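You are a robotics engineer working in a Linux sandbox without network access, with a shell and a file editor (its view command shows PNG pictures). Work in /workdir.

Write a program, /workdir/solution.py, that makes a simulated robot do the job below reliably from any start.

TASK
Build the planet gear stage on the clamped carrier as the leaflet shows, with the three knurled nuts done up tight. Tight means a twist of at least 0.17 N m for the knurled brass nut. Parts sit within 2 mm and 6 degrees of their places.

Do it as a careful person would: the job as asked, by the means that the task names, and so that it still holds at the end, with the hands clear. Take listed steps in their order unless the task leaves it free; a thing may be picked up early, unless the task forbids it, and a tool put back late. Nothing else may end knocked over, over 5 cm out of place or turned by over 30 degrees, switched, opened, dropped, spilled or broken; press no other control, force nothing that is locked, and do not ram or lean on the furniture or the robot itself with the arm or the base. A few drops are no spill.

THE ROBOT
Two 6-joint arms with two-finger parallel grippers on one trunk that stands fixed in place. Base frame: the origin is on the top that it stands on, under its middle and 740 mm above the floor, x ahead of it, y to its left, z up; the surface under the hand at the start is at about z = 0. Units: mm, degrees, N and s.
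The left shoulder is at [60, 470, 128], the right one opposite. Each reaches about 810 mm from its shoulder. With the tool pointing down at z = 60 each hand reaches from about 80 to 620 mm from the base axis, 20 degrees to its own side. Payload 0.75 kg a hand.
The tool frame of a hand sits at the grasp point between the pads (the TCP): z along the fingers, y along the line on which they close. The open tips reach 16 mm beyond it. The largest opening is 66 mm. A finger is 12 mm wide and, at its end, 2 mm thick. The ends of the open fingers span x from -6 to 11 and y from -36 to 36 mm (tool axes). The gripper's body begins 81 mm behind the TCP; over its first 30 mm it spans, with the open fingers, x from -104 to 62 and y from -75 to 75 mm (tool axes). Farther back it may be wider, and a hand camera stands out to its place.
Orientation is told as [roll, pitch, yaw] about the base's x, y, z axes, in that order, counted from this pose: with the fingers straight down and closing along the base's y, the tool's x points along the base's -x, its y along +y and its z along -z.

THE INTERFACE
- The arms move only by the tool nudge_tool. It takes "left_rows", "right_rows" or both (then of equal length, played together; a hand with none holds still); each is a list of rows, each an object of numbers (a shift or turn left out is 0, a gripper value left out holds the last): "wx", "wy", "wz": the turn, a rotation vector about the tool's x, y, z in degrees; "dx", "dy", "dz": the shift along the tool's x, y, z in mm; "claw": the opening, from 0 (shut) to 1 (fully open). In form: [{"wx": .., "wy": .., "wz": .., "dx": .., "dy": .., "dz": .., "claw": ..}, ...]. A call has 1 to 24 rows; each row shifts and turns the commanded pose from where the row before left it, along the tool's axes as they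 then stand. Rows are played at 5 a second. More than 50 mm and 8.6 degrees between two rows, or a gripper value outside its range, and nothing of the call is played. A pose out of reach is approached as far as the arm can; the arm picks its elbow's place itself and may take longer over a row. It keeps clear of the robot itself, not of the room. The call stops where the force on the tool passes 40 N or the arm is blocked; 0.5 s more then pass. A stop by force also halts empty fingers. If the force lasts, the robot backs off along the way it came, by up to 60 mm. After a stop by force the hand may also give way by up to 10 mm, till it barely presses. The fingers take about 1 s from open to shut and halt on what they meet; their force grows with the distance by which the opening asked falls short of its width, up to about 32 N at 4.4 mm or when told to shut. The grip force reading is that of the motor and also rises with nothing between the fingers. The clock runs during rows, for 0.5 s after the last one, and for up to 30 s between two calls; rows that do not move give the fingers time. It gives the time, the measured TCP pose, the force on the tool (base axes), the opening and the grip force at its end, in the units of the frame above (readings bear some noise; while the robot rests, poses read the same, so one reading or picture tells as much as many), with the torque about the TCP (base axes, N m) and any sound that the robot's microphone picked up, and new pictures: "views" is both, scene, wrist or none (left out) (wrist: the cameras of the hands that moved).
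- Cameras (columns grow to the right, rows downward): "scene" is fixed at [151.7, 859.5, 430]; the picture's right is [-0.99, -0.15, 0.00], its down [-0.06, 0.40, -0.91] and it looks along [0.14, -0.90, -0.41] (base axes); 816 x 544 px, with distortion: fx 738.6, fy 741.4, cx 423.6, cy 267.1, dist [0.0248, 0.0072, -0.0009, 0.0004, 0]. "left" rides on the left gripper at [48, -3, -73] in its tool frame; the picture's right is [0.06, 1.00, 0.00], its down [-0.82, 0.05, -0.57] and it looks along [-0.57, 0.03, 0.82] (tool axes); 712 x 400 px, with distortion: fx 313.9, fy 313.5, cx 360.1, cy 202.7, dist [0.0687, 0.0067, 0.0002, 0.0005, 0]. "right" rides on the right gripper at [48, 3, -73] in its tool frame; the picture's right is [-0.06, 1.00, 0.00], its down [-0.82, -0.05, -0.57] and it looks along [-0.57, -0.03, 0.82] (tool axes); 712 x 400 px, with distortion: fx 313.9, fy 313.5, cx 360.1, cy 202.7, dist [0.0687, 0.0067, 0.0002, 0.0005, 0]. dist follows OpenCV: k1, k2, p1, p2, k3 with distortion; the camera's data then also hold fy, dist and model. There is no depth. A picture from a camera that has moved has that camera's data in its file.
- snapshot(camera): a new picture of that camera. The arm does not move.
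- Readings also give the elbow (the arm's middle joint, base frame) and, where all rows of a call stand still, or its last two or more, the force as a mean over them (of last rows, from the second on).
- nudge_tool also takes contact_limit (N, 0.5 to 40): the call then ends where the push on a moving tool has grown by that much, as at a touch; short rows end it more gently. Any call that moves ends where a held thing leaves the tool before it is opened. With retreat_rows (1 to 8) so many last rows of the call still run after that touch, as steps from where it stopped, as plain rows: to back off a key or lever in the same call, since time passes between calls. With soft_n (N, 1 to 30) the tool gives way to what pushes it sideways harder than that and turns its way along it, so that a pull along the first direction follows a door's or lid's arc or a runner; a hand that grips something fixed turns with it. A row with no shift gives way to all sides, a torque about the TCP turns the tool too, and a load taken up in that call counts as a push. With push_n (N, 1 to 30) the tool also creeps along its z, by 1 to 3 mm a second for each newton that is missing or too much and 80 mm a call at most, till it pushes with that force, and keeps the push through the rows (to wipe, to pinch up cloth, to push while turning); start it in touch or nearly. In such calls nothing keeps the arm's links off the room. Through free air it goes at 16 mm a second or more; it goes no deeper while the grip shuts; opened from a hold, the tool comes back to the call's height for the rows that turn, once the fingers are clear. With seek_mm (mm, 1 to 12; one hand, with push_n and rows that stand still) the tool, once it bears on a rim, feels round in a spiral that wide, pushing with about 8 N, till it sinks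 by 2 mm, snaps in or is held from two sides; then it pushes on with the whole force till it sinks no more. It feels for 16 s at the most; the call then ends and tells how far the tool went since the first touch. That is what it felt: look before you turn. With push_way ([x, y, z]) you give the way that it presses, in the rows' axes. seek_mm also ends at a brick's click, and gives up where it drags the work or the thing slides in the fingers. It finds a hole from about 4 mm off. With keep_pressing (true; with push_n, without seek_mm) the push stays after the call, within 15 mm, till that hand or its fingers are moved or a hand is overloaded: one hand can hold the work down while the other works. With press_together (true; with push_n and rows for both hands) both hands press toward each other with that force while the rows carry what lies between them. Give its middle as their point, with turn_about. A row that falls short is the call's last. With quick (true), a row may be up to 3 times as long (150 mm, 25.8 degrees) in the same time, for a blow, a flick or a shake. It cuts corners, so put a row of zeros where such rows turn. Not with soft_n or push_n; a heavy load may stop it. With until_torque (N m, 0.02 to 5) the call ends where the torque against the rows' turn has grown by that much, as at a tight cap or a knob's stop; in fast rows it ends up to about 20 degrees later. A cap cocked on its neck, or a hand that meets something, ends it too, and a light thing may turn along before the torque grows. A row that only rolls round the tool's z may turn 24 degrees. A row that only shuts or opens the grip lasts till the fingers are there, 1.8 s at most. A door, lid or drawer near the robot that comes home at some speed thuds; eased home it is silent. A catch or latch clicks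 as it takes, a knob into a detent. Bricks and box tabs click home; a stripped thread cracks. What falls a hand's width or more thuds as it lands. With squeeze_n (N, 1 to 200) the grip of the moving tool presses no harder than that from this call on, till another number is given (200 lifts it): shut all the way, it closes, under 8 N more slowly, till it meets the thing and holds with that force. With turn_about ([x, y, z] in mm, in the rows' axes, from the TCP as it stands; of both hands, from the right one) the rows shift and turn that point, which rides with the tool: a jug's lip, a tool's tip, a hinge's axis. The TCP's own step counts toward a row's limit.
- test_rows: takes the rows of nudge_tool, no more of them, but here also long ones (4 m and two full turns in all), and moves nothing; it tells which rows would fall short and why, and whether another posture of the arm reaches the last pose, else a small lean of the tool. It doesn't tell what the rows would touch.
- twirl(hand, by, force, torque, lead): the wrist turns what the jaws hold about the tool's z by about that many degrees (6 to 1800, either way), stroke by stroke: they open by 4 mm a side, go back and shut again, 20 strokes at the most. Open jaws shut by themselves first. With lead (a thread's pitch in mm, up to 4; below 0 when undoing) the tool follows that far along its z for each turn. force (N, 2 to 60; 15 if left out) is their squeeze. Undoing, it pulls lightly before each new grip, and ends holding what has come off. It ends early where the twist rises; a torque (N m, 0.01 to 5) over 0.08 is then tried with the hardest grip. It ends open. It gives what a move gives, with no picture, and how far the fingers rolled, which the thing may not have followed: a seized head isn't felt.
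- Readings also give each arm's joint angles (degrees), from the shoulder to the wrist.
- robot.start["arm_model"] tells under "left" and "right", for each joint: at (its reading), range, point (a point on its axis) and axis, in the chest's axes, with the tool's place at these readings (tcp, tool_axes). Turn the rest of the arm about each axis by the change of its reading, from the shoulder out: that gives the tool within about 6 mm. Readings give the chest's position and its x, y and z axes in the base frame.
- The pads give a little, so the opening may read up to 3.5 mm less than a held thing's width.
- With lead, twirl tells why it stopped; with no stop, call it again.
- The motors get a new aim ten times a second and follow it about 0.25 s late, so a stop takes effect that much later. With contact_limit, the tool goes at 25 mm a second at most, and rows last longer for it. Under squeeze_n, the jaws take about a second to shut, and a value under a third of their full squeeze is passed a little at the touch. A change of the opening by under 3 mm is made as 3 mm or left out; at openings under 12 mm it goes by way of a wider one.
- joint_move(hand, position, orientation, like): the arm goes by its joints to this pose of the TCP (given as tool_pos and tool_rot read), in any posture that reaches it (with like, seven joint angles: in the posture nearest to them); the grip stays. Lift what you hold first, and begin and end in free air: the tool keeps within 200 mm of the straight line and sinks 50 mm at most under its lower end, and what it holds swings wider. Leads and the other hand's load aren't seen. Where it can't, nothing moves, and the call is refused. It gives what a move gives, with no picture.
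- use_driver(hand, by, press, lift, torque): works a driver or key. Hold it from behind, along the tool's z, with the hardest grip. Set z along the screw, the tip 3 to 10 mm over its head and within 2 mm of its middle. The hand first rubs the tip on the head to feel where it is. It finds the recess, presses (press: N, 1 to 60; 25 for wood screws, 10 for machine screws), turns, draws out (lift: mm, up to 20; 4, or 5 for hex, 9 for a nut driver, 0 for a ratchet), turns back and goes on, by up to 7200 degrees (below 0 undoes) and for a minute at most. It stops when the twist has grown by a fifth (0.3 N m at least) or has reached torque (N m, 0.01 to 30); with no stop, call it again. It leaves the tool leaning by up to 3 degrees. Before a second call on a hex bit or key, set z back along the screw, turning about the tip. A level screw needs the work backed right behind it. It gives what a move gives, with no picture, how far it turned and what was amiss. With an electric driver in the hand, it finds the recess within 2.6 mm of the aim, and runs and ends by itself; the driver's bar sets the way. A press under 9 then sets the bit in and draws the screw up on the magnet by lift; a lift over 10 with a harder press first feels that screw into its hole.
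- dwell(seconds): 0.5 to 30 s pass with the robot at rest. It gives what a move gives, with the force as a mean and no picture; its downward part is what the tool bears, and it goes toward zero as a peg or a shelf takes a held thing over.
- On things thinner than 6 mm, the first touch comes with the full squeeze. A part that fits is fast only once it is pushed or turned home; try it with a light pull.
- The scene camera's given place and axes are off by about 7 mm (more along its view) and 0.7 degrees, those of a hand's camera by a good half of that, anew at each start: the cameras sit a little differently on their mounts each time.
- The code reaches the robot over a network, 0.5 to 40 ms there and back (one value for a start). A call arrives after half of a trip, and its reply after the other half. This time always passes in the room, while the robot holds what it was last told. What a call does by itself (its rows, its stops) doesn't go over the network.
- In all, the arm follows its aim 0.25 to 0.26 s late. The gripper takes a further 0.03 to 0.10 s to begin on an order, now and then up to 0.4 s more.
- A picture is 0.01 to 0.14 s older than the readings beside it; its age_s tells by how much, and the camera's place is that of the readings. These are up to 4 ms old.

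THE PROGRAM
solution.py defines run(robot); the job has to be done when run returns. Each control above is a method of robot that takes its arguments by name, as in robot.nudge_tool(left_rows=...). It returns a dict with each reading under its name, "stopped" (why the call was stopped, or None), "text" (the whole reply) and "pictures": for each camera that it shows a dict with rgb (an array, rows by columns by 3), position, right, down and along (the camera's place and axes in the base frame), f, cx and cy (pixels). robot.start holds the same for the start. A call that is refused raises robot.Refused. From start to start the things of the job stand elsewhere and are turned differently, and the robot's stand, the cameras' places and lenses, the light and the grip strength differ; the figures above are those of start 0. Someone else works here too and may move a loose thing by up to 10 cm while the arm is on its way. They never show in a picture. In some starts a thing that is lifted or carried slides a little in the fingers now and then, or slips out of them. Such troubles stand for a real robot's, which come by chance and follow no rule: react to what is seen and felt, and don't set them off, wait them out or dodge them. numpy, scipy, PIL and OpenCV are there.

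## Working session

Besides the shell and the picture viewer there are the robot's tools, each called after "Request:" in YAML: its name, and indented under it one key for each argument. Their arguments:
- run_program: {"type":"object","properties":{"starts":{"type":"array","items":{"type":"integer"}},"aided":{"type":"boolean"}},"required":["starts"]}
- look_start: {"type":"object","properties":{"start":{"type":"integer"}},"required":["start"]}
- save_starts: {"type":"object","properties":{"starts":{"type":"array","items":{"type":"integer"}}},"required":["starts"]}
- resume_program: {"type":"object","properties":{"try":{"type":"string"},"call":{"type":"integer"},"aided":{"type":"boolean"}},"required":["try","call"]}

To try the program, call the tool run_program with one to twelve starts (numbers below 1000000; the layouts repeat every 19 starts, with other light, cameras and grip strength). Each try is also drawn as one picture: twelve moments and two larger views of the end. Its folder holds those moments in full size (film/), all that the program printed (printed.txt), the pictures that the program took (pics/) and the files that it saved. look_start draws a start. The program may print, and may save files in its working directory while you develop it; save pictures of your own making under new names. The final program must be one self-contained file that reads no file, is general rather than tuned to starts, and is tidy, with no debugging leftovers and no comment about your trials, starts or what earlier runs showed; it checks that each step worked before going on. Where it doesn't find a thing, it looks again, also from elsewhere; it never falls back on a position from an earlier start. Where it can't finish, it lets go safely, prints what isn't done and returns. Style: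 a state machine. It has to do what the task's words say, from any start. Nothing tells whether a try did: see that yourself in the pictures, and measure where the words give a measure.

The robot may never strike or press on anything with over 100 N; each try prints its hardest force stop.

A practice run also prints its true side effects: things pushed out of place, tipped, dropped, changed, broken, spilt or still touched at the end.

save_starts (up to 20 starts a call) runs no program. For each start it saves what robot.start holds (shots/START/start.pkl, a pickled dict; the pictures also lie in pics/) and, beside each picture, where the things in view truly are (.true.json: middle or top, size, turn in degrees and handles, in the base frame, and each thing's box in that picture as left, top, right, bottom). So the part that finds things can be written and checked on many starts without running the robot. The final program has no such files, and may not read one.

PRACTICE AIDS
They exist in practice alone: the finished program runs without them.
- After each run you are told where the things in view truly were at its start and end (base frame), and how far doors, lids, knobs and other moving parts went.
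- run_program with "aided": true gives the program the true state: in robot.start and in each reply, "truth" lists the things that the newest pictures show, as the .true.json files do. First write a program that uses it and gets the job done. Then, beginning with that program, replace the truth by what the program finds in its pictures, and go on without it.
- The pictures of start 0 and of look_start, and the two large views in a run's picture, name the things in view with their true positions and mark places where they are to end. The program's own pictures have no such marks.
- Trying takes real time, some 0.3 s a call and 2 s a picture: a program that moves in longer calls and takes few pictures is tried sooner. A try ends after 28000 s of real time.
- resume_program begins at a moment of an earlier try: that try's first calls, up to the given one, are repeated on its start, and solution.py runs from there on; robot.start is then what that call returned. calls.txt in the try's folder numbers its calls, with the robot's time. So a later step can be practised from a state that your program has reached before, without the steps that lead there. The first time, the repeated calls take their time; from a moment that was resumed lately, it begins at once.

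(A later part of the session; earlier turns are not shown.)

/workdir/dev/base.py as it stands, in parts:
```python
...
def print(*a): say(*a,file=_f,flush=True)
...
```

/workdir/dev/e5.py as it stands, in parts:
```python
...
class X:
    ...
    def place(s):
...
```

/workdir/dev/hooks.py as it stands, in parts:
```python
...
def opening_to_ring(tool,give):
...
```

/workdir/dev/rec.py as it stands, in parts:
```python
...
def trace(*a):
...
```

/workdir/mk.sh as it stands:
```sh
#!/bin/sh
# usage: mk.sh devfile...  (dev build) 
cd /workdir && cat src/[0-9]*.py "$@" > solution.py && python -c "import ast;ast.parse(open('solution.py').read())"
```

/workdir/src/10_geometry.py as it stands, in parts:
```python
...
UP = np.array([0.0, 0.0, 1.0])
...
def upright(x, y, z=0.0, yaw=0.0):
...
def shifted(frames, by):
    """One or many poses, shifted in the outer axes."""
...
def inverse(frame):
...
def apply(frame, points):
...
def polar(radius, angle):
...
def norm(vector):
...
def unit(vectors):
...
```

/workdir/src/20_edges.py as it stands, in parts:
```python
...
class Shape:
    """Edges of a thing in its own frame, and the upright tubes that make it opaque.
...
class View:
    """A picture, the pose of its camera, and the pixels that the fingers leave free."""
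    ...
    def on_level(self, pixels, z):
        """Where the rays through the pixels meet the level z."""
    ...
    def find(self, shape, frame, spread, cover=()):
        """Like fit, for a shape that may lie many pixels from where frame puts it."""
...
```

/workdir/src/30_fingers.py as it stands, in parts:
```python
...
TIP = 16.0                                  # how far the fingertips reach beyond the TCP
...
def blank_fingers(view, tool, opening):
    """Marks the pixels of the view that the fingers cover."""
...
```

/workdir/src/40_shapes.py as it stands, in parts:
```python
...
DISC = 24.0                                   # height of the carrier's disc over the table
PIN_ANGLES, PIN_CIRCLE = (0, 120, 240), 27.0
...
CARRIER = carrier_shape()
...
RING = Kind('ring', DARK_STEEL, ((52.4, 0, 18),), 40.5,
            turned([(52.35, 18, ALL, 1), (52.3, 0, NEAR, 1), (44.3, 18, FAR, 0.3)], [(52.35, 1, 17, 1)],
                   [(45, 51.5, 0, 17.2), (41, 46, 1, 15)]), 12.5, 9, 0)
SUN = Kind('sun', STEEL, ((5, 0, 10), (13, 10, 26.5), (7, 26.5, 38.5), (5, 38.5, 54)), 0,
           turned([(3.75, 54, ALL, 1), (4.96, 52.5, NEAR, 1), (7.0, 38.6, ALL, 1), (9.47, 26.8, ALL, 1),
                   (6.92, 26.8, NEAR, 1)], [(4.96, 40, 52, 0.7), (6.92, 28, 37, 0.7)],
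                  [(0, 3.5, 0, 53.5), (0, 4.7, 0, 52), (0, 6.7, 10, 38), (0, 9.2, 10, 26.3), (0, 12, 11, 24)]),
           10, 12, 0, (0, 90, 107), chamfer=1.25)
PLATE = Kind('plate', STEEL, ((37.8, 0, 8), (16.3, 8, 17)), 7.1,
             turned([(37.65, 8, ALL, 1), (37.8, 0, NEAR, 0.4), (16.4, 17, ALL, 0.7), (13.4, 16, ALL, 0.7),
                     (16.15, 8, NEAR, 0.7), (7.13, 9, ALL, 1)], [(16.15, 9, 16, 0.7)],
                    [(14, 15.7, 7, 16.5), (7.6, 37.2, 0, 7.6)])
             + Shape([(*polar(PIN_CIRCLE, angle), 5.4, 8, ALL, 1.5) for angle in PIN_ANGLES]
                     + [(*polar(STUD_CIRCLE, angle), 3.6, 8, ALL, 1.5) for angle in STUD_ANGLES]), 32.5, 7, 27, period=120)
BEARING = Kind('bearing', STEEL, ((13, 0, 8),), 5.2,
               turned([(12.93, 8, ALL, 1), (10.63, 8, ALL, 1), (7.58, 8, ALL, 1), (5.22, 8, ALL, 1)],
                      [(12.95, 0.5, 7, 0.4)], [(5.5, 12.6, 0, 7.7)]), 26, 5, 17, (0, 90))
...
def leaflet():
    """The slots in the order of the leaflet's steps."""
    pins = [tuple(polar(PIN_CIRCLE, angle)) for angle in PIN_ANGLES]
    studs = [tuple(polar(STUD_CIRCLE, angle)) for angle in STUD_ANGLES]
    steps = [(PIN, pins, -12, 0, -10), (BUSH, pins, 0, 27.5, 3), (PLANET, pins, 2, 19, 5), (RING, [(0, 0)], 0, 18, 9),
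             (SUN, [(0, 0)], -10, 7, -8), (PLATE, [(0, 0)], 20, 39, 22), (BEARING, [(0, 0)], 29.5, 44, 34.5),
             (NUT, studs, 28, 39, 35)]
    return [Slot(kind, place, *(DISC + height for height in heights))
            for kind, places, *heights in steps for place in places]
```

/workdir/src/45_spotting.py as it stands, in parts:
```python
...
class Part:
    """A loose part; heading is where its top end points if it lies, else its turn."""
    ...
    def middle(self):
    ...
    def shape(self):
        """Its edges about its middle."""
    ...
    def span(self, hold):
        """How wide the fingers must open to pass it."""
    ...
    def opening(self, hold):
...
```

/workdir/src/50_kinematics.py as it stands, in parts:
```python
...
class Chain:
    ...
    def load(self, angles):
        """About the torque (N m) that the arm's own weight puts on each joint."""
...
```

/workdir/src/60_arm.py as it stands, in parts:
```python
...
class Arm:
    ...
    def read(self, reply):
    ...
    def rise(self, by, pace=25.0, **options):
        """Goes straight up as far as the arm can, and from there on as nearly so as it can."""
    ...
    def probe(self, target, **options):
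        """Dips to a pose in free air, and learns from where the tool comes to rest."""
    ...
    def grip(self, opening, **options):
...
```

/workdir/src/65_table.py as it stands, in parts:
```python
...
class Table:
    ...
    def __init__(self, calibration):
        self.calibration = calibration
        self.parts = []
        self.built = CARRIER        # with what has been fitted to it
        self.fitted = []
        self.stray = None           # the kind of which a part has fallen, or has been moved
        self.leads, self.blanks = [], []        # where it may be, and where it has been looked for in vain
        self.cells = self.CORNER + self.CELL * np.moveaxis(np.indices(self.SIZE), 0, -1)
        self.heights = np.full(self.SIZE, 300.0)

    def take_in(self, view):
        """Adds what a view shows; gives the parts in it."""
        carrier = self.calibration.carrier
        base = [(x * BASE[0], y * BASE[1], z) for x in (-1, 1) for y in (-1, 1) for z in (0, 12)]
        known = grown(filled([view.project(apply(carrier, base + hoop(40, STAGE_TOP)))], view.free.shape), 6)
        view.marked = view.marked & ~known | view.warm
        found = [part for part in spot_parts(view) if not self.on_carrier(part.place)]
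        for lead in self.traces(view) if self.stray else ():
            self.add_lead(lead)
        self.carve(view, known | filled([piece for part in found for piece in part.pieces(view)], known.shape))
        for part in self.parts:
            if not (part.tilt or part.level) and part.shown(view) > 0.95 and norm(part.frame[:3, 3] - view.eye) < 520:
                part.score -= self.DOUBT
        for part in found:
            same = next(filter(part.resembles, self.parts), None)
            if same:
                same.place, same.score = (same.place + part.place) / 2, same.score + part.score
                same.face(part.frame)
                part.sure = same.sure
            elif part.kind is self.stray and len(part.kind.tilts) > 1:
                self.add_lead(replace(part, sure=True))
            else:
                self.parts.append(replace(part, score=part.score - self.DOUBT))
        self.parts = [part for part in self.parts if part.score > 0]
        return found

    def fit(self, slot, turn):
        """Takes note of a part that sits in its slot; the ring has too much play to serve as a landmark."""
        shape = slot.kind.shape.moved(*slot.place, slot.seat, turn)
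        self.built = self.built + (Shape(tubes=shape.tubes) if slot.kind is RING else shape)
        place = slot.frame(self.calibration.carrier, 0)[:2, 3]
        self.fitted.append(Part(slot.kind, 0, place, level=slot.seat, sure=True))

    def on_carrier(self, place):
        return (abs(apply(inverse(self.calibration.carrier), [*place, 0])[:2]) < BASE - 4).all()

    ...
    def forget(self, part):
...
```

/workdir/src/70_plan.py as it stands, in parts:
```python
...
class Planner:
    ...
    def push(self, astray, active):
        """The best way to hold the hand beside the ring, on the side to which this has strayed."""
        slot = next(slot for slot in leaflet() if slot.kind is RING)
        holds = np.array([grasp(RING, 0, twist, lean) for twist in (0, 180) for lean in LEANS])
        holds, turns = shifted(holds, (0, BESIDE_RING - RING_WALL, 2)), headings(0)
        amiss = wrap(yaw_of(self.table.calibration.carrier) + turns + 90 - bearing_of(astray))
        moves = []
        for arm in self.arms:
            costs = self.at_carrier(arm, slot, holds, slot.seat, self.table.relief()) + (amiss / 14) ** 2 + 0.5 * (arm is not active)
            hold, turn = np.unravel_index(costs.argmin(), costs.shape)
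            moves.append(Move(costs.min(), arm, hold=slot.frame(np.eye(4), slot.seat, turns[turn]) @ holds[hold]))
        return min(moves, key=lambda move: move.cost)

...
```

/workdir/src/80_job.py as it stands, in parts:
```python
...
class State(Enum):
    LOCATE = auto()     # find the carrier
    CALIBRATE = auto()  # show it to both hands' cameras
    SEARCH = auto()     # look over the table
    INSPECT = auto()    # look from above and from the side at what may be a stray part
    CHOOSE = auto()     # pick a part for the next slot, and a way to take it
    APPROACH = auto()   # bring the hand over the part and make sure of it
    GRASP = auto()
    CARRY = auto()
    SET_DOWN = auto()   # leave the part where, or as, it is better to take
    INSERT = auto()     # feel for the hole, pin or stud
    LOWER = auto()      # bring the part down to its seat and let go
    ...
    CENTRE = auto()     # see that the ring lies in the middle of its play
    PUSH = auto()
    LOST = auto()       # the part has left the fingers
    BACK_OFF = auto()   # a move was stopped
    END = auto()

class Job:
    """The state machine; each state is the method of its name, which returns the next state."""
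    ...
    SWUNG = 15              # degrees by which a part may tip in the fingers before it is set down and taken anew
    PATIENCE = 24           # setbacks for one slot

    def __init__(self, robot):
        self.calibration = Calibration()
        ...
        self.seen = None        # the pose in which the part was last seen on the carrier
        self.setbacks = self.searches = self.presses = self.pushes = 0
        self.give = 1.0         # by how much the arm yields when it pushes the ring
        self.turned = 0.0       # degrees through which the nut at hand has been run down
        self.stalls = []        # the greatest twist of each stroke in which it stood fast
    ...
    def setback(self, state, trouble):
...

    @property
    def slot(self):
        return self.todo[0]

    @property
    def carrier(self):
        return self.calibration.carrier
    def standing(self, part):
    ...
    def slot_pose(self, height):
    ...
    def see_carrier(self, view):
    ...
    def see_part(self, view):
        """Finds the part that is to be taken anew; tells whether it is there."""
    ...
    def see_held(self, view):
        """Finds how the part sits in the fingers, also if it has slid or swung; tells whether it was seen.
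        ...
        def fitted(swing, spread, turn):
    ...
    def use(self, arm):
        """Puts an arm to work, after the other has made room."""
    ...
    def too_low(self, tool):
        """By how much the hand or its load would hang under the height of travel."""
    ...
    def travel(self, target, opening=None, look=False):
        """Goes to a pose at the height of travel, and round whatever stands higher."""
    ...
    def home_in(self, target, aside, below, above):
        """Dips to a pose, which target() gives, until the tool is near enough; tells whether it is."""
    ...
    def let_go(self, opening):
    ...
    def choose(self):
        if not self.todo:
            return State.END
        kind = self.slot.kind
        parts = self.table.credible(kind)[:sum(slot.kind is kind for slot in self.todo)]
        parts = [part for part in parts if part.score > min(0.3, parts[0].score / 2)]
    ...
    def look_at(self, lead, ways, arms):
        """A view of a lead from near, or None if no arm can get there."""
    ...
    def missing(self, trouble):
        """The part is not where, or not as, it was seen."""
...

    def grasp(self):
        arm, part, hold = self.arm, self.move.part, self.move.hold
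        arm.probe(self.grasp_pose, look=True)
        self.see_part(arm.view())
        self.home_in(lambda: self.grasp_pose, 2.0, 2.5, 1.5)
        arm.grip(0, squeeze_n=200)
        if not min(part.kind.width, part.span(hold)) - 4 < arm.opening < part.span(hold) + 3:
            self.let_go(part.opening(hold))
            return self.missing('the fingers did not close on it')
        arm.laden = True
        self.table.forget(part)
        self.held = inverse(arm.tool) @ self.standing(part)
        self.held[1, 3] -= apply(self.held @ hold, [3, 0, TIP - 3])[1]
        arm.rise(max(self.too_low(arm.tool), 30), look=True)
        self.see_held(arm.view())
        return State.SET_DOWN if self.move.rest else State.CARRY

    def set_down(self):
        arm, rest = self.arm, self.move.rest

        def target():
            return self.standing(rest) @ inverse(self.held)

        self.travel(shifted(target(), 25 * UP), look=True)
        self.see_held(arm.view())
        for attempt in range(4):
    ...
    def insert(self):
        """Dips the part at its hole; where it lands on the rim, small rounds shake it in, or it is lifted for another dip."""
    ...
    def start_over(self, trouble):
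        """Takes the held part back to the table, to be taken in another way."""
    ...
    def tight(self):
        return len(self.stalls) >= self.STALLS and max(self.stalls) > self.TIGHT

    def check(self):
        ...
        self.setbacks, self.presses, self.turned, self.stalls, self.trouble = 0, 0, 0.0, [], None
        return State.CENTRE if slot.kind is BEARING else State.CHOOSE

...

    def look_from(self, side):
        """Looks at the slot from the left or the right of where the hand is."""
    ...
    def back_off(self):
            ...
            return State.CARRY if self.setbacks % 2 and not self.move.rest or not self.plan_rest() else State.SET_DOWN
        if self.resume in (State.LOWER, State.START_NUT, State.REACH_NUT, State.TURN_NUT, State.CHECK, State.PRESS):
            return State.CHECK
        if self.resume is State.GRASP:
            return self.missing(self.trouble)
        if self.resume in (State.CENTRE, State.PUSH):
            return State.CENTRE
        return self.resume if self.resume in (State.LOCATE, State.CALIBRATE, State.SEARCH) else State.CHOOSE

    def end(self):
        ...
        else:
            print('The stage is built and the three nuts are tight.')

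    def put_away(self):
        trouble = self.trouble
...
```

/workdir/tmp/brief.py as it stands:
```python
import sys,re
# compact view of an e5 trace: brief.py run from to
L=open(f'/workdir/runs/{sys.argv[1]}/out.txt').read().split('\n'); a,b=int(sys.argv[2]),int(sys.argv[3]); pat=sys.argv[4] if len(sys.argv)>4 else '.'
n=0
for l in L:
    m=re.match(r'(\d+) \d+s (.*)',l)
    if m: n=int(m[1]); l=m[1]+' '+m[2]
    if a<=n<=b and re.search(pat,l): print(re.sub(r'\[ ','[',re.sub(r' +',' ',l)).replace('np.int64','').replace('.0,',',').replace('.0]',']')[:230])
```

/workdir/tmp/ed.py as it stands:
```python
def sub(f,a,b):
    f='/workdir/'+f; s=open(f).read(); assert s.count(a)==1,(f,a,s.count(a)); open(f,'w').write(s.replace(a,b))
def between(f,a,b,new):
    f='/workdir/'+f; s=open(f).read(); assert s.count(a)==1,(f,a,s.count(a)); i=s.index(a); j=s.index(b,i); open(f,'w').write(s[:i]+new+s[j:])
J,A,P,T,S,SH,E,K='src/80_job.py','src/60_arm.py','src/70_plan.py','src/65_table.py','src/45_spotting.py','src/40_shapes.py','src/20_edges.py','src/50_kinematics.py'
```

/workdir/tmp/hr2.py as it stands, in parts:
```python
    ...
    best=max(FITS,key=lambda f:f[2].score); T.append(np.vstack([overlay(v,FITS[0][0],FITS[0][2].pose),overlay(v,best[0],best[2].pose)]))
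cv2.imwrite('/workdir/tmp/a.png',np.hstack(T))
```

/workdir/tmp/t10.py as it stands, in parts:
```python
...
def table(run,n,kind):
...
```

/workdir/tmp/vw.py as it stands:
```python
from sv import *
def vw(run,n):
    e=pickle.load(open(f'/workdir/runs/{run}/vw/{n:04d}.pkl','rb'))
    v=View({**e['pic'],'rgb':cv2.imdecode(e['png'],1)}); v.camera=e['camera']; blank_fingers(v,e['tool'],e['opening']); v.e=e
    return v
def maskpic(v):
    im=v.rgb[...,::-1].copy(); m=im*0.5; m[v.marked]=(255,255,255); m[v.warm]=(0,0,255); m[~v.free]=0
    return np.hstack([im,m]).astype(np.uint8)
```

```bash
cd /workdir && python tmp/tot.py 02 03 2>&1 | cut -c1-140; grep -rn "2184\|2160" tmp/*.py dev/*.py | head; cat runs/033_start170/printed.txt | head -20
```

```text
021_start134 250 total 2187.0 grip 27.0 [34, 30, 26, 30] [61, 325] [335, 324, 149, 1, 2, 1]
021_start134 417 total 2179.0 grip 27.0 [19, 20, 31, 29] [26, 65] [63, 55, 63, 62, 43, 5]
021_start134 710 total 2185.0 grip 27.0 [25, 29, 23, 26] [57, 325] [330, 327, 150, 2, 2, 2]
021_start135 287 total 2189.0 grip 33.0 [38, 31, 28, 32] [59, 327] [327, 322, 169, 1, 1, 2]
021_start135 420 total 2188.0 grip 33.0 [35, 36, 37, 30] [59, 328] [328, 324, 161, 4, 3, 1]
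021_start135 548 total 2190.0 grip 33.0 [28, 33, 32, 33] [62, 326] [325, 327, 162, 3, 2, 2]
021_start136 276 total 2189.0 grip 33.0 [19, 26, 38, 30] [57, 326] [324, 167, 1, 2, 1, 2]
021_start136 384 total 2191.0 grip 33.0 [26, 29, 37, 29] [58, 327] [323, 169, 1, 2, 1, 2]
021_start136 521 total 2187.0 grip 33.0 [21, 37, 33, 40] [58, 326] [326, 327, 160, 3, 2, 2]
021_start141 283 total 2182.0 grip 22.0 [23, 20, 22, 27] [35, 328] [327, 325, 186, 2, 2, 2]
021_start141 409 total 2187.0 grip 22.0 [27, 28, 19, 22] [57, 325] [328, 325, 324, 170, 2, 2]
021_start141 540 total 2184.0 grip 22.0 [21, 23, 27, 26] [60, 338] [340, 89, 2, 2, 1, 2]
022_start137 228 total 2192.0 grip 33.1 [28, 28, 33, 37] [59, 328] [3, 2, 2, 1, 1, 1]
022_start137 374 total 2198.0 grip 33.0 [39, 32, 30, 32] [61, 326] [3, 3, 2, 1, 2, 1]
022_start137 518 total 2195.0 grip 33.0 [38, 38, 28, 37] [31, 327] [2, 2, 2, 1, 1, 2]
022_start138 225 total 2187.0 grip 26.0 [27, 25, 23, 26] [59, 328] [2, 1, 2, 1, 1, 1]
022_start138 359 total 2189.0 grip 25.9 [26, 30, 24, 28] [59, 327] [163, 2, 1, 1, 1, 1]
022_start138 489 total 2193.0 grip 26.0 [23, 22, 21, 26] [23, 325] [200, 2, 2, 7, 5, 1]
022_start142 233 total 2193.0 grip 23.0 [26, 29, 26, 25] [60, 327] [1, 1, 1, 1, 1, 1]
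022_start142 391 total 2191.0 grip 22.9 [23, 27, 24, 26] [60, 327] [163, 2, 2, 1, 1, 1]
022_start142 535 total 2191.0 grip 22.9 [23, 21, 29, 27] [60, 325] [2, 1, 1, 1, 1, 1]
031_start147 356 total 2193.0 grip 30.0 [38, 27, 34, 30] [60, 327] [2, 2, 1, 1, 1, 1]
031_start147 498 total 2196.0 grip 30.0 [38, 33, 27, 33] [45, 328] [3, 2, 2, 1, 1, 1]
031_start147 644 total 2195.0 grip 30.0 [35, 33, 31, 31] [41, 328] [1, 2, 1, 1, 1, 1]
032_start162 264 total 2193.0 grip 33.0 [30, 34, 25, 34] [60, 327] [1, 2, 1, 2, 1, 1]
032_start162 422 total 2199.0 grip 33.0 [36, 37, 35, 36] [61, 326] [2, 3, 2, 2, 1, 2]
032_start162 570 total 2197.0 grip 33.0 [33, 34, 36, 36] [20, 328] [2, 2, 2, 1, 1, 2]
032_start164 270 total 2191.0 grip 33.0 [33, 33, 31, 33] [57, 326] [1, 1, 1, 1, 1, 1]
032_start164 410 total 2192.0 grip 33.0 [35, 33, 29, 38] [60, 327] [2, 1, 2, 2, 1, 1]
032_start164 555 total 2192.0 grip 33.0 [36, 29, 36, 37] [59, 328] [2, 1, 2, 1, 1, 1]
032_start165 295 total 2189.0 grip 33.0 [38, 24, 26, 29] [61, 328] [2, 2, 2, 2, 2, 1]
032_start165 426 total 2194.0 grip 33.0 [31, 30, 31, 35] [57, 321] [1, 2, 1, 1, 1, 1]
032_start165 560 total 2192.0 grip 33.0 [32, 37, 32, 33] [30, 327] [2, 1, 2, 1, 1, 2]
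032_start167 272 total 2191.0 grip 33.0 [27, 26, 27, 26] [58, 326] [167, 2, 1, 1, 1, 1]
032_start167 401 total 2193.0 grip 33.1 [27, 26, 30, 28] [60, 326] [1, 2, 1, 1, 1, 1]
032_start167 551 total 2196.0 grip 33.0 [24, 30, 25, 29] [60, 326] [1, 1, 1, 1, 1, 1]
033_start152 256 total 2190.0 grip 29.0 [24, 27, 29, 27] [60, 325] [1, 1, 1, 1, 1, 1]
033_start152 394 total 2193.0 grip 29.0 [32, 33, 31, 37] [61, 327] [2, 2, 2, 1, 1, 1]
033_start152 541 total 2192.0 grip 29.0 [31, 29, 29, 26] [60, 328] [2, 2, 2, 1, 1, 1]
033_start168 309 total 2190.0 grip 32.9 [24, 25, 27, 23] [57, 330] [1, 1, 1, 1, 1, 1]
033_start168 447 total 2192.0 grip 33.0 [31, 22, 31, 31] [56, 326] [2, 2, 1, 1, 1, 1]
033_start168 591 total 2201.0 grip 33.0 [29, 30, 33, 26] [51, 324] [5, 1, 2, 12, 1, 1]
033_start169 247 total 2194.0 grip 33.0 [33, 32, 33, 31] [59, 327] [1, 1, 1, 1, 1, 1]
033_start169 393 total 2199.0 grip 33.0 [36, 39, 35, 36] [59, 326] [1, 1, 2, 1, 1, 2]
033_start169 522 total 2196.0 grip 32.9 [33, 30, 35, 36] [57, 327] [2, 2, 2, 1, 1, 2]
033_start170 303 total 2183.0 grip 21.0 [25, 23, 19, 26] [60, 328] [2, 1, 2, 1, 1, 1]
033_start170 437 total 1829.0 grip 21.0 [25, 25, 27, 25] [60, 328] [1, 2, 2, 1, 1, 1]
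033_start170 604 total 2187.0 grip 21.0 [25, 21, 21, 21] [30, 324] [3, 1, 1, 1, 1, 1]
The stage is built and the three nuts are tight.
2390 1616
```

```bash
cd /workdir && for r in runs/02[1-9]* runs/03*; do if [ -f $r/out.txt ]; then python - "$r" <<'E'
import sys,re,pickle,numpy as np
r=sys.argv[1]; L=open(r+'/out.txt').read().split('\n')
i=[k for k,l in enumerate(L) if 'STATE CHECK 9' in l]
if i:
    pl=[l for l in L[i[-1]:i[-1]+4] if 'placed' in l][:1]
    ring=[l for l in L if ' RING ' in l][:1]
    G=pickle.load(open(r+'/log.pkl','rb')); G=[G[0]]*(int(L[0].split()[0]))+G
    seq=[]
    for n in range(int(L[i[-1]].split()[0]),len(G)):
        o=G[n][2]
        t=[tuple(x['centre'][:2]) for x in o.get('truth') or [] if x['name']=='toothed ring gear'] if o['pictures'] else []
        if t and (not seq or seq[-1][1]!=t[0]): seq.append((n,t[0]))
    sun=[int(l.split()[0]) for l in L if 'STATE CHECK 10' in l]
    print(r[5:],re.sub(r'\s+',' ',pl[0].split('placed')[1][:32]) if pl else '', '| sun',sun[-1:], [(n,int(a),int(b)) for n,(a,b) in seq[:5]], '|',ring[0].split('RING')[1][:14] if ring else '')
E
fi; done
```

```text
021_start134  0.69 n189 [ 0.2 1.2 -1.1 0.5  | sun [208] [(196, 135, -24)] | 
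021_start135  0.74 n154 [ 1.8 0.3 -2. 0.2  | sun [230] [(213, 237, -25), (231, 236, -26), (388, 235, -26)] | 
021_start136  0.82 n138 [-0. -0.2 -2.2 0.5  | sun [231] [(217, 335, -126)] | 
021_start141  0.69 n168 [-0.6 -0.6 -2. 0.1  | sun [205] [(188, 384, 24)] | 
022_start137  0.81 n157 [-1.1 0.4 -1.5 -0.1  | sun [192] [(175, 333, -25), (193, 334, -25)] | 
022_start138  0.77 n138 [-0.8 -0.4 -2.2 0.4  | sun [187] [(174, 285, 24)] | 
022_start140  0.76 n169 [-1.4 -0.5 -2. 0.1  | sun [217] [(199, 333, 75), (210, 333, 74), (218, 334, 74)] | 
022_start142  0.80 n159 [-0.6 -1.9 -1.7 0.2  | sun [197] [(185, 333, -27), (266, 334, -27)] | 
024_start143  0.79 n164 [-0.2 -2.3 -0.5 0.1  | sun [491] [(197, 335, -27), (205, 335, -26), (206, 334, -25), (210, 334, -26), (431, 333, -27)] |  [-0.2 -2.4] 0
024_start146  0.72 n177 [-1.5 0.5 0.1 -0.1  | sun [427] [(407, 334, -24), (474, 334, -25)] |  [-1.5  0.5] 0
024_start147  0.62 n149 [ 1.2 -0.5 -1.5 -0.3  | sun [369] [(353, 337, 75), (368, 336, 75)] |  [0.9 0.1] 0.4
027_start145  0.77 n153 [ 0.1 0.1 -0.7 0.5  | sun [235] [(221, 285, -75)] |  [-0.2 -0. ] 0
031_start147  0.78 n186 [-0.5 0.2 -0.1 0.4  | sun [260] [(239, 335, 75), (259, 334, 73), (318, 334, 74)] |  [-1.2 -1.4] 0
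032_start162  0.82 n124 [-0.5 -1.1 -0.6 0.3  | sun [217] [(203, 335, -26), (215, 335, -25)] |  [ 0.2 -0.3] 0
032_start164  0.77 n232 [ 0.5 0.4 0. -0.3  | sun [211] [(197, 286, -74)] |  [0.9 0.3] 0.6
032_start165  0.79 n170 [-1.5 -0.8 -0.1 -0.4  | sun [238] [(224, 334, -26), (284, 334, -25)] |  [-1.1 -0.7] 0
032_start167  0.77 n216 [-0. 0.5 -0.3 -0.1  | sun [213] [(199, 285, 26), (210, 285, 25), (212, 284, 25), (247, 284, 24), (261, 284, 25)] |  [-0.9 -0.7] 0
033_start152  0.76 n152 [ 0.5 -0.3 -0.7 0.4  | sun [202] [(188, 336, -25)] |  [0.8 0.5] 0.6
033_start168  0.65 n193 [-1.2 1.6 0. -0.1  | sun [190] [(175, 384, 27)] |  [-1.2  2. ] 0
033_start169  0.81 n133 [-0.5 -0.2 -0.5 0.8  | sun [199] [(185, 285, 25)] |  [-0.8  0.6] 0
033_start170  0.72 n166 [-0.5 -0.8 -0.1 -0.2  | sun [257] [(244, 385, -76)] |  [0.1 0.1] 0.6
```

```bash
cd /workdir && cp -r src old/src_v7b && cat > tmp/e10.py <<'E'
from ed import *
sub(J,"""    PUSH = auto()
""","""    PUSH = auto()
    WITHDRAW = auto()   # take the sun out again
""")
sub(J,"""        self.setbacks = self.searches = self.presses = self.pushes = 0
        self.give = 1.0         # by how much the arm yields when it pushes the ring
""","""        self.setbacks = self.searches = self.presses = self.withdrawals = 0
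        self.ring_shifted = False   # whether it may have, since it was last seen
        self.astray = np.zeros(2)   # how far the ring then lay from the middle
        self.pushes = []        # the side of each push at the ring, and by how much the arm was taken to yield in it
""")
sub(J,"""        if not self.todo:
            return State.END
        kind = self.slot.kind
""","""        if self.ring_shifted:
            return State.CENTRE
        if not self.todo:
            return State.END
        kind = self.slot.kind
""")
between(J,"    def grasp(self):","    def set_down(self):",'''    def grasp(self):
        arm, part = self.arm, self.move.part
        arm.probe(self.grasp_pose, look=True)
        self.see_part(arm.view())
        self.home_in(lambda: self.grasp_pose, 2.0, 2.5, 1.5)
        if not self.closes_on(self.standing(part)):
            return self.missing('the fingers did not close on it')
        self.table.forget(part)
        arm.rise(max(self.too_low(arm.tool), 30), look=True)
        self.see_held(arm.view())
        return State.SET_DOWN if self.move.rest else State.CARRY

    def closes_on(self, frame):
        """Shuts the fingers on the part, which has this pose; tells whether they hold it."""
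        arm, part, hold = self.arm, self.move.part, self.move.hold
        arm.grip(0, squeeze_n=200)
        if not min(part.kind.width, part.span(hold)) - 4 < arm.opening < part.span(hold) + 3:
            self.let_go(part.opening(hold))
            return False
        arm.laden = True
        self.held = inverse(arm.tool) @ frame
        self.held[1, 3] -= apply(self.held @ hold, [3, 0, TIP - 3])[1]
        return True

''')
between(J,"        return State.CENTRE if slot.kind is BEARING else State.CHOOSE","    def look_from(self, side):",'''        self.ring_shifted = slot.kind in (RING, SUN, BEARING)
        return State.CHOOSE

    def centre(self):
        """Looks from above where the ring lies in the play that its teeth leave it."""
        view = self.look_at(Part(RING, 0, self.carrier[:2, 3], level=DISC), [-UP], self.arms_in_turn)
        if view and self.see_carrier(view):
            home = self.carrier @ upright(0, 0, DISC)
            fit = view.find(RING.shape, home, np.diag(np.square([2, 2, 0.5, 0.2, 0.2, 1])))
            self.astray = (fit.pose - home)[:2, 3] if fit.score > 0.35 else self.astray
        pushes = len(self.pushes)
        if norm(self.astray) > (1.1 if pushes < 2 else 1.5) and pushes < 4:
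            return State.PUSH
        self.ring_shifted, self.pushes = False, []
        locked = norm(self.astray) > 1.6 and self.slot.kind is PLATE
        return State.WITHDRAW if locked and self.withdrawals < 2 else State.CHOOSE

    def push(self):
        """Opens the hand beside the ring, so that the back of a finger pushes it to the middle."""
        side, give = self.pushes[-1] if self.pushes else (np.zeros(2), 1.0)
        give = min(give + 0.7 * self.astray @ side, 3.0)
        self.pushes.append((unit(self.astray), give))
        move = self.planner.push(self.astray, self.arm)
        if np.isfinite(move.cost):
            self.use(move.arm)
            self.travel(shifted(self.carrier @ move.hold, 25 * UP), opening=14, look=True)
            self.see_carrier(self.arm.view())
            if self.home_in(lambda: self.carrier @ move.hold, 1.5, 2, 2) and self.see_carrier(self.arm.view()):
                self.arm.grip(opening_to_ring(inverse(self.carrier) @ self.arm.tool, give))
                self.arm.grip(14)
            self.arm.rise(50, pace=15)
        return State.CENTRE

    def withdraw(self):
        """A sun that has meshed a tooth amiss locks the ring off the middle; it goes back to the table."""
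        def target():
            return self.slot_pose(self.slot.seat) @ self.move.hold

        self.todo.insert(0, slot_of(SUN))
        self.table.unfit()
        self.withdrawals += 1
        self.use(self.move.arm)
        self.travel(shifted(target(), 25 * UP), opening=SUN.width + 12, look=True)
        self.see_carrier(self.arm.view())
        if not (self.home_in(target, 1.5, 2, 2) and self.closes_on(self.slot_pose(self.slot.seat))):
            return self.setback(State.CHECK, 'the fingers did not close on it')
        self.ring_shifted = True
        return self.start_over('it locks the ring')

''')
sub(J,"""        if self.resume in (State.LOWER, State.START_NUT, State.REACH_NUT, State.TURN_NUT, State.CHECK, State.PRESS):
""","""        if self.resume in self.AT_SLOT:
""")
sub(J,"""        if self.resume in (State.CENTRE, State.PUSH):
            return State.CENTRE
""","")
sub(J,"""    PATIENCE = 24           # setbacks for one slot
""","""    PATIENCE = 24           # setbacks for one slot
    AT_SLOT = (State.LOWER, State.START_NUT, State.REACH_NUT, State.TURN_NUT, State.CHECK, State.PRESS, State.WITHDRAW)
""")
sub(J,"""        else:
            print('The stage is built and the three nuts are tight.')
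""","""        if norm(self.astray) > 2:
            print(f'Not done: the ring lies {norm(self.astray):.1f} mm off its place.')
        elif not self.todo:
            print('The stage is built and the three nuts are tight.')
""")
sub(J,"""        return len(self.stalls) >= self.STALLS and max(self.stalls) > self.TIGHT
""","""        \"\"\"Weak fingers need more strokes at the seat than strong ones.\"\"\"
        return sum(np.minimum(self.stalls, 0.3)) > 0.29 * self.STALLS and max(self.stalls) > self.TIGHT
""")
sub(P,"""        slot = next(slot for slot in leaflet() if slot.kind is RING)
""","""        slot = slot_of(RING)
""")
sub(SH,"""            for kind, places, *heights in steps for place in places]
""","""            for kind, places, *heights in steps for place in places]


def slot_of(kind):
    return next(slot for slot in leaflet() if slot.kind is kind)
""")
sub(T,"""        self.built = CARRIER        # with what has been fitted to it
""","""        self.stages = [CARRIER]     # its shape, bare and with each further part that has been fitted to it
""")
sub(T,"""        self.built = self.built + (Shape(tubes=shape.tubes) if slot.kind is RING else shape)
""","""        self.stages.append(self.built + (Shape(tubes=shape.tubes) if slot.kind is RING else shape))
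""")
sub(T,"""    def on_carrier(self, place):
""","""    def unfit(self):
        \"\"\"Takes note that the last part comes out again.\"\"\"
        del self.stages[-1], self.fitted[-1]

    def on_carrier(self, place):
""")
sub(T,"""    def take_in(self, view):
""","""    @property
    def built(self):
        return self.stages[-1]

    def take_in(self, view):
""")
E
cd tmp && python e10.py && cd .. && cat > dev/oldck.py <<'E'
def prepare(job):
    if 'stages' not in job.table.__dict__:
        job.table.stages=[job.table.__dict__['built']]; job.pushes=[]; job.withdrawals=0; job.ring_shifted=False; job.astray=np.zeros(2)
    trace('TODO',[s.kind.name for s in job.todo])
E
cat > dev/toplate.py <<'E'
_ch=Job.choose
Job.choose=lambda j:State.END if j.slot.kind is PLATE and not j.ring_shifted else _ch(j)
E
./mk.sh dev/rec.py dev/hooks.py dev/oldck.py dev/toplate.py && python -c "import solution" && echo "033_start168 190" > dev/resume.txt; sed -n 188,193p runs/033_start168/calls.txt
```

```text
188 510.3 s nudge_tool
189 511.4 s nudge_tool
190 513.8 s nudge_tool
191 515.8 s nudge_tool
192 520.5 s nudge_tool
193 524.3 s nudge_tool
```

Request:
resume_program:
  try: "033_start168"
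  call: 190
  aided: true

```text
start 168: the program ran to its end; ended at 804 s after 134 calls; force stops 0; side effects: none; picture: runs/034_start168/film.png
truly, at the start (base frame, mm): planet pin middle [553.0, 289.0, 20.0], turned 0.0 degrees; flanged bronze bush middle [361.0, 217.0, 10.0], turned -89.0 degrees; planet gear middle [297.0, 63.0, 8.0], turned -170.0 degrees; planet pin middle [195.0, 109.0, 20.0], turned -74.0 degrees; flanged bronze bush middle [364.0, 286.0, 10.0], turned 69.0 degrees; planet gear middle [537.0, 78.0, 8.0], turned -113.0 degrees; planet pin middle [253.0, -63.0, 20.0], turned 114.0 degrees; flanged bronze bush middle [102.0, 237.0, 10.0], turned 172.0 degrees; planet gear middle [146.0, 108.0, 8.0], turned 72.0 degrees; toothed ring gear middle [388.0, -202.0, 9.0], turned -84.0 degrees; sun gear shaft middle [298.0, -25.0, 27.0], turned -135.0 degrees; carrier top plate middle [529.0, -134.0, 9.0], turned -175.0 degrees; sun shaft bearing middle [602.0, -268.0, 4.0], turned 32.0 degrees; knurled brass nut middle [174.0, -265.0, 11.0], turned -123.0 degrees; knurled brass nut middle [364.0, -95.0, 11.0], turned -59.0 degrees; knurled brass nut middle [427.0, -100.0, 11.0], turned -39.0 degrees
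truly, at the end (base frame, mm): planet pin middle [371.0, 2.0, 32.0], turned 147.0 degrees; flanged bronze bush middle [412.0, 26.0, 34.0], turned -176.0 degrees; planet gear middle [412.0, 26.0, 34.0], turned 135.0 degrees; planet pin middle [372.0, 48.0, 32.0], turned 58.0 degrees; flanged bronze bush middle [372.0, 48.0, 34.0], turned 77.0 degrees; planet gear middle [372.0, 2.0, 34.0], turned -134.0 degrees; planet pin middle [412.0, 26.0, 32.0], turned -168.0 degrees; flanged bronze bush middle [372.0, 2.0, 34.0], turned -67.0 degrees; planet gear middle [372.0, 48.0, 34.0], turned 104.0 degrees; toothed ring gear middle [385.0, 26.0, 33.0], turned 95.0 degrees; sun gear shaft middle [385.0, 25.0, 41.0], turned -12.0 degrees; carrier top plate middle [529.0, -134.0, 9.0], turned -175.0 degrees; sun shaft bearing middle [602.0, -268.0, 4.0], turned 32.0 degrees; knurled brass nut middle [174.0, -265.0, 11.0], turned -123.0 degrees; knurled brass nut middle [364.0, -95.0, 11.0], turned -59.0 degrees; knurled brass nut middle [427.0, -100.0, 11.0], turned -39.0 degrees
Not done: plate, bearing, nut, nut, nut. Stopped at the plate, as None.
356 804
```

```bash
cd /workdir && python tmp/brief.py 034_start168 190 400 | cut -c1-190 | grep -vE "see car|  see part" | head -130
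```

```text
190 TODO ['sun', 'plate', 'bearing', 'nut', 'nut', 'nut']
190 STATE CHECK 10
191 placed 0.62 n102 [-0.4 -0.2 -1.5 -0.1 0.2 0. ] TRUE [385. 25.] [14, 68] t0 y-125.0
191 placed 0.50 n104 [-0.1 0.2 4.2 -1.4 0.3 0. ] TRUE [385. 25.] [14, 68] t0 y-125.0
191 STATE CHOOSE 11
191 STATE CENTRE 11
192 RING [-1.4 1.7] 0.65 n237 [-1.2 2. ] PUSH
192 STATE PUSH 11
195 dip r [0.8 -1.2 2.5] F [1.3 -1.1 3.6]
196 dip r [1. 0.8 1.8] F [1.6 -1.2 3.3]
197 PUSHING to 32.00 give 1.00 radius 71.0 z 52.8 lean 0 from [-0.7 0.8]
198 grip 32 -> 30.2
199 grip 14 -> 14.2
200 STATE CENTRE 11
201 RING [-1.1 1.7] 0.65 n238 [-1.2 2. ] PUSH
201 STATE PUSH 11
205 dip r [1.1 -0.1 1.2] F [1.5 -1.4 4.9]
206 PUSHING to 34.00 give 2.42 radius 70.5 z 52.0 lean 0 from [-0.4 0.9]
207 grip 34 -> 32.0
208 grip 14 -> 14.0
209 STATE CENTRE 11
211 RING [-1.2 1.6] 0.63 n238 [-1.2 2. ] PUSH
211 STATE PUSH 11
214 dip r [1.9 0.4 2. ] F [1.6 -1.3 3.6]
215 dip r [-0.1 0.1 0.2] F [0.6 -0.1 3.8]
216 PUSHING to 36.50 give 3.00 radius 71.2 z 51.1 lean 0 from [-0.7 0.7]
217 grip 36 -> 33.8
218 grip 14 -> 14.0
219 STATE CENTRE 11
221 RING [-1.1 1.6] 0.64 n241 [-1.2 2. ] PUSH
221 STATE PUSH 11
225 dip r [0. -1.3 0.9] F [1.4 -2.4 4. ]
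226 PUSHING to 34.75 give 3.00 radius 69.9 z 51.8 lean 0 from [-0.5 0.9]
227 grip 35 -> 32.9
228 grip 14 -> 13.9
229 STATE CENTRE 11
232 RING [-1. 1.7] 0.64 n241 [-1.2 2. ] WITHDRAW
232 STATE WITHDRAW 11
235 dip r [2.2 0.1 -4. ] F [2.7 -2.9 3.4]
236 dip r [0.4 -0.3 1.2] F [1.7 -2.7 4.7]
237 grip 0 -> 8.8
238 SETBACK 1 it locks the ring at [383.7 18.8 157. ]
238 STATE SET_DOWN 10
240 held 0.66/0.66 n89 [-0.6 0.1 0.3 0. -1.2 0. ] h -7.0 sw 1
241 dip [-1.3 -0.3 1.4] F [-0.7 -1.2 7.1]
242 grip 27 -> 26.8
243 SETBACK 2 it could not be set down so that a hand can fit it at [347.3 174.2 95.9]
243 SET 0 [344. 176.]
243 STATE CHOOSE 10
243 STATE CENTRE 10
246 RING [-1. 1.8] 0.65 n236 [-1.3 2. ] PUSH
246 STATE PUSH 10
250 dip r [0.6 0.3 0.5] F [0.9 -0.7 4.7]
251 PUSHING to 30.75 give 1.00 radius 70.9 z 51.5 lean 0 from [-0.5 0.9]
252 grip 31 -> 29.5
253 grip 14 -> 13.7
254 STATE CENTRE 10
257 RING [-1. 1.7] 0.64 n233 [-1.3 2. ] PUSH
257 STATE PUSH 10
261 dip r [-0.2 -0.7 1. ] F [0.8 -1.3 4.5]
262 PUSHING to 33.50 give 2.36 radius 70.2 z 52.1 lean 0 from [-0.5 0.9]
263 grip 34 -> 31.3
264 grip 14 -> 14.2
265 STATE CENTRE 10
268 RING [-1. 1.7] 0.66 n240 [-1.3 2. ] PUSH
268 STATE PUSH 10
272 dip r [-0.3 0.7 -1.2] F [1.8 -0.9 4. ]
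273 PUSHING to 36.25 give 3.00 radius 71.7 z 49.9 lean 0 from [-0.5 0.9]
274 grip 36 -> 33.8
275 grip 14 -> 14.0
276 STATE CENTRE 10
278 RING [-0.2 0.7] 0.52 n242 [-1.3 2. ] CHOOSE
278 STATE CHOOSE 10
278 PLAN sun left cost 0.5 at [343. 175.5] tilt 0 score 1.00 lean 0 span 10 
278 STATE APPROACH 10
279 see part 0.58 n89 [-0.1 -0. -0.1 0. ] TRUE [345. 176.] [0, 54] t0 y-16.0
280 see part 0.60 n139 [-0. 0.2 -0.1 0. ] TRUE [345. 176.] [0, 54] t0 y-16.0
280 STATE GRASP 10
281 dip r [0.6 0.9 1.8] F [1.2 -0.4 4.6]
281 see part 0.58 n162 [0.3 -0. -0. -0. ] TRUE [345. 176.] [0, 54] t0 y-16.0
282 dip r [0.3 0.8 -0.8] F [0.5 0.4 3.1]
283 grip 0 -> 8.8
284 held 0.56/0.58 n89 [-0.1 0. 0.3 0. -0.6 -0. ] h 66.6 sw 1
284 STATE CARRY 10
285 held 0.52/0.54 n91 [-0.1 -0. 0. 0. -0. -0. ] h 67.1 sw 1
286 held 0.49/0.50 n88 [-0.2 0.1 0.1 0. -0.1 0. ] h 38.1 sw 1
286 STATE INSERT 10
287 dip r [2.1 -0.3 -6.5] h 0.5 off 1.7 tilt 0.6 F [4.5 -6.7 2.8]
287 held 0.62/0.63 n89 [-0.1 -0.1 0.1 0.1 -0.1 0. ] h 0.8 sw 1
288 dip r [0.6 -0.4 -1.6] h 5.4 off 0.6 tilt 0.1 F [4.1 -3.4 1.1]
288 held 0.62/0.64 n89 [-0.1 0. 0.2 -0. 0. -0. ] h 5.3 sw 1
289 dip [-1.1 -0.5 2.1] h -2.9 off 1.2 tilt 0.3 F [4.8 -7.6 7.5]
289 held 0.62/0.65 n88 [-0.5 0.1 0.1 -0.1 -0.5 -0. ] h -3.0 sw 1
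289 STATE LOWER 10
290 dip [-0.4 -0.5 3.6] h -6.3 off 0.8 tilt 0.6 F [1.7 -2.7 3.3]
291 dip [-0.5 -0.3 3.4] h -9.9 off 0.7 tilt 0.2 F [-4.4 6.2 2.4]
292 dip [-0.1 -0.3 5.7] h -10.3 off 0.6 tilt 0.3 F [2.8 -2.7 7.4]
293 dip c [-0.1 -0. 0. ] h -18.0 off 0.6 tilt 0.5 F [1.8 -2.6 2.3]
294 dip [-0.2 0.1 -0. ] h -18.0 off 0.5 tilt 0.3 F [11.7 -15.2 6.3]
294 held 0.60/0.63 n86 [-0.9 -0.1 -0. 0.1 -1.1 0. ] h -18.0 sw 3
295 grip 16 -> 15.8
295 STATE CHECK 10
296 placed 0.55 n103 [0.4 -0.3 -0.2 -0. -0.6 -0. ] TRUE [385. 25.] [14, 68] t0 y-15.0
296 placed 0.49 n107 [-0.1 -0.4 4.2 0. -1.5 -0. ] TRUE [385. 25.] [14, 68] t0 y-15.0
296 STATE CHOOSE 11
296 STATE CENTRE 11
298 RING [-1.2 1.7] 0.65 n239 [-1. 1.8] PUSH
298 STATE PUSH 11
301 dip r [1.4 0.6 3. ] F [1.8 -1.6 4.2]
302 dip r [-0.8 -0.6 1.7] F [0.2 -1.6 4.2]
303 PUSHING to 32.25 give 1.00 radius 71.2 z 52.6 lean 0 from [-0.7 0.7]
304 grip 32 -> 31.3
305 grip 14 -> 14.4
306 STATE CENTRE 11
308 RING [-0.8 1.3] 0.64 n238 [-1. 2.] PUSH
308 STATE PUSH 11
312 dip r [0.8 1.3 1.3] F [2.1 -2.1 4. ]
313 dip r [-1.6 0.6 -0.4] F [-1.7 1.6 2.3]
314 dip r [1.1 -0.7 0.7] F [-0.1 0.5 3. ]
315 PUSHING to 31.75 give 2.09 radius 70.1 z 51.2 lean 0 from [-0.4 0.9]
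316 grip 32 -> 29.9
317 grip 14 -> 14.0
318 STATE CENTRE 11
321 RING [-0.4 1.2] 0.59 n240 [0. 0.8] CHOOSE
321 STATE CHOOSE 11
324 END 5 None
```

```bash
cd /workdir && cat tmp/hr.py | head -40; ls runs/034_start168/vw; sed -n '/    def find(self/,/^    def [a-z]*(self/p' src/20_edges.py | head -70
```

```text
from ck import *
import json,re
def picture(run,log,n,hand):
    while hand not in log[n][2].get('pictures',{}): n-=1
    p=log[n][2]['pictures'][hand]
    best=min(glob.glob(f'/workdir/runs/{run}/pics/*_{hand}.json'),key=lambda f:norm(np.subtract(J_(f)['position'],p['position']))+abs(int(os.path.basename(f).split('_')[0])-n)*1e-4)
    return {**p,'rgb':cv2.imread(best[:-5]+'.png')[...,::-1]}
_J={}
def J_(f):
    if f not in _J: _J[f]=json.load(open(f))
    return _J[f]
def replay(run,first,ns):
    j=ck(run,first); log=pickle.load(open(f'/workdir/runs/{run}/log.pkl','rb'))
    for n in ns:
        a=j.arm; a.read({**log[n][2],'pictures':{a.hand:picture(run,log,n,a.hand)}})
        b=j.held; ok=j.see_held(a.view()); print(run,n,j.slot.kind.name,ok,step_between(b,j.held).round(1),'sw %.0f'%j.swung)
if __name__=='__main__':
    replay('024_start147',36,[37,38,39,40,42,46])
    replay('024_start146',36,[38,39,40,44])
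0192.pkl
0201.pkl
0211.pkl
0221.pkl
0232.pkl
0246.pkl
0257.pkl
0268.pkl
0278.pkl
0298.pkl
0308.pkl
0321.pkl
    def find(self, shape, frame, spread, cover=()):
        """Like fit, for a shape that may lie many pixels from where frame puts it."""
        sight = unit(frame[:3, 3] - self.eye)
        deep = np.sqrt(sight @ spread[:3, :3] @ sight)
        radius = 2 + 3 * np.sqrt(np.linalg.eigvalsh(spread[:3, :3])[-1])
        starts = [self.search(shape, shifted(frame, depth * sight), radius, cover)
                  for depth in ((-1.3 * deep, 0, 1.3 * deep) if deep > 4 else (0,))]
        if abs(self.project(starts[0][:3, 3]) - self.project(frame[:3, 3])).max() > 2:
            starts.append(frame)
        reaches = (9, 7, 5, 4, 3, 2, 2) if radius > 12 else (5, 3, 2, 2)
        return max((self.fit(shape, start, spread, cover, reaches, frame) for start in starts), key=SCORE)

    def search(self, shape, frame, radius, cover=()):
```

View /workdir/runs/034_start168/ov/0278_ring.jpg

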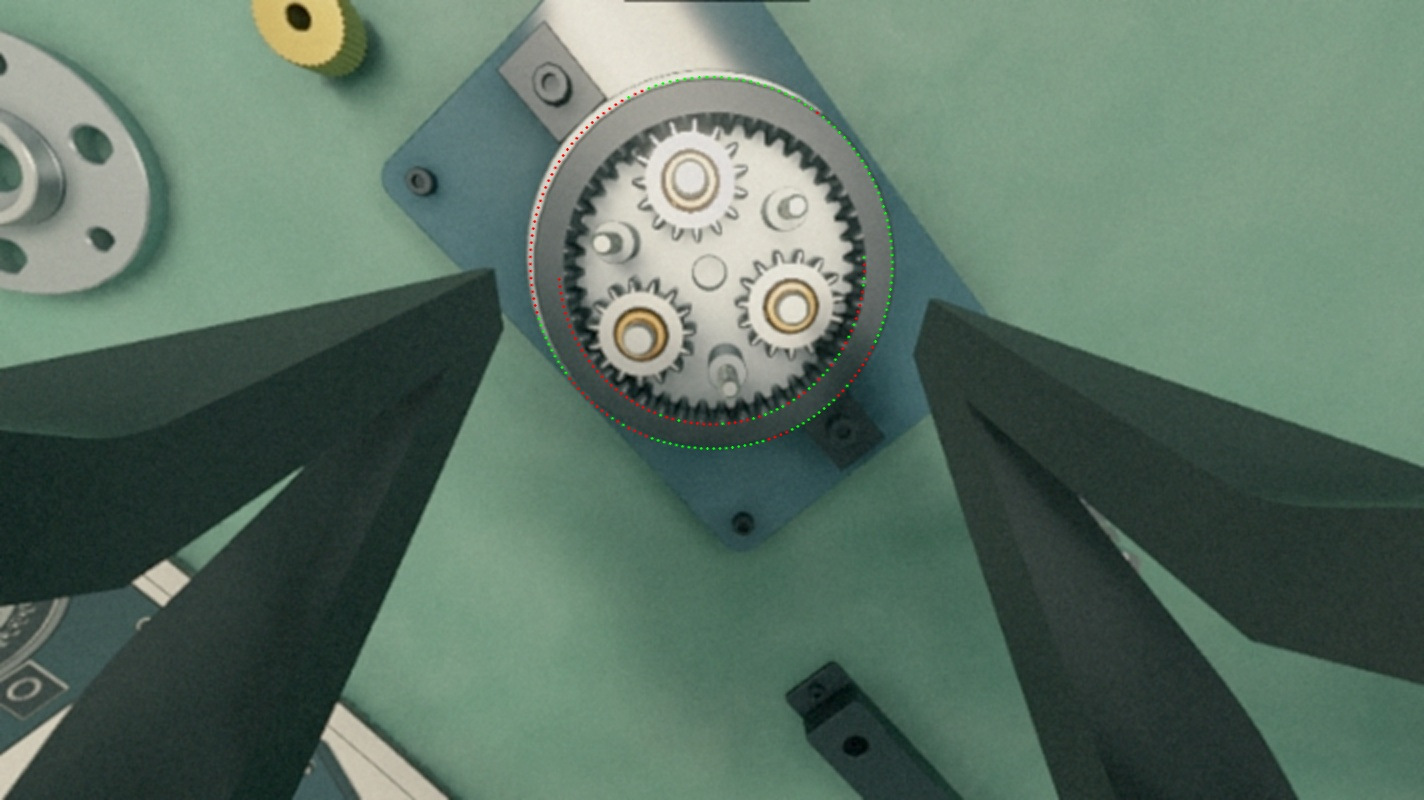

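```bash
cd /workdir && rm -f tmp/a.png && cat > tmp/rf.py <<'E'
from ck import *
import sys
def load(f):
    d=pickle.load(open(f,'rb')); v=View({**d['pic'],'rgb':cv2.imdecode(d['png'],1)}); v.camera=d['camera']; blank_fingers(v,d['tool'],d['opening']); return v,d
for f in sorted(sum((glob.glob(f'/workdir/runs/{a}/vw/*.pkl') for a in sys.argv[1:]),[])):
    v,d=load(f); T=d['truth'] or []
    r=[t['centre'] for t in T if t['name']=='toothed ring gear' and t['centre'][2]==33]
    if not r or norm(v.on_level(np.array([360.,260]),40)[0][:2]-r[0][:2])>70: continue
    home=d['carrier']@upright(0,0,DISC)
    car=v.find(CARRIER,d['carrier'],np.diag(np.square([1,1,1,.2,.2,.3])),[(Shape(tubes=RING.shape.tubes),home)]).pose; home=car@upright(0,0,DISC)
    S=np.diag(np.square([2,2,.5,.2,.2,1])); out=[]
    for off in [(0,0)]+[polar(2,a) for a in PIN_ANGLES]:
        fit=v.find(RING.shape,home@upright(*off,0),S); out.append('%s %.2f'%((fit.pose-home)[:2,3].round(1),fit.score))
    print(f[14:].replace('/vw',''),r[0][:2],' | '.join(out))
    if f.endswith('0278.pkl'): cv2.imwrite('/workdir/tmp/a.png',cv2.resize(v.rgb[30:235,255:460,::-1].astype(np.uint8),None,fx=5,fy=5,interpolation=cv2.INTER_CUBIC))
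E
cd tmp && python rf.py 034_start168 '033*' '032*' '031*' 2>&1 | tail -50
```

```text
(no output)
```

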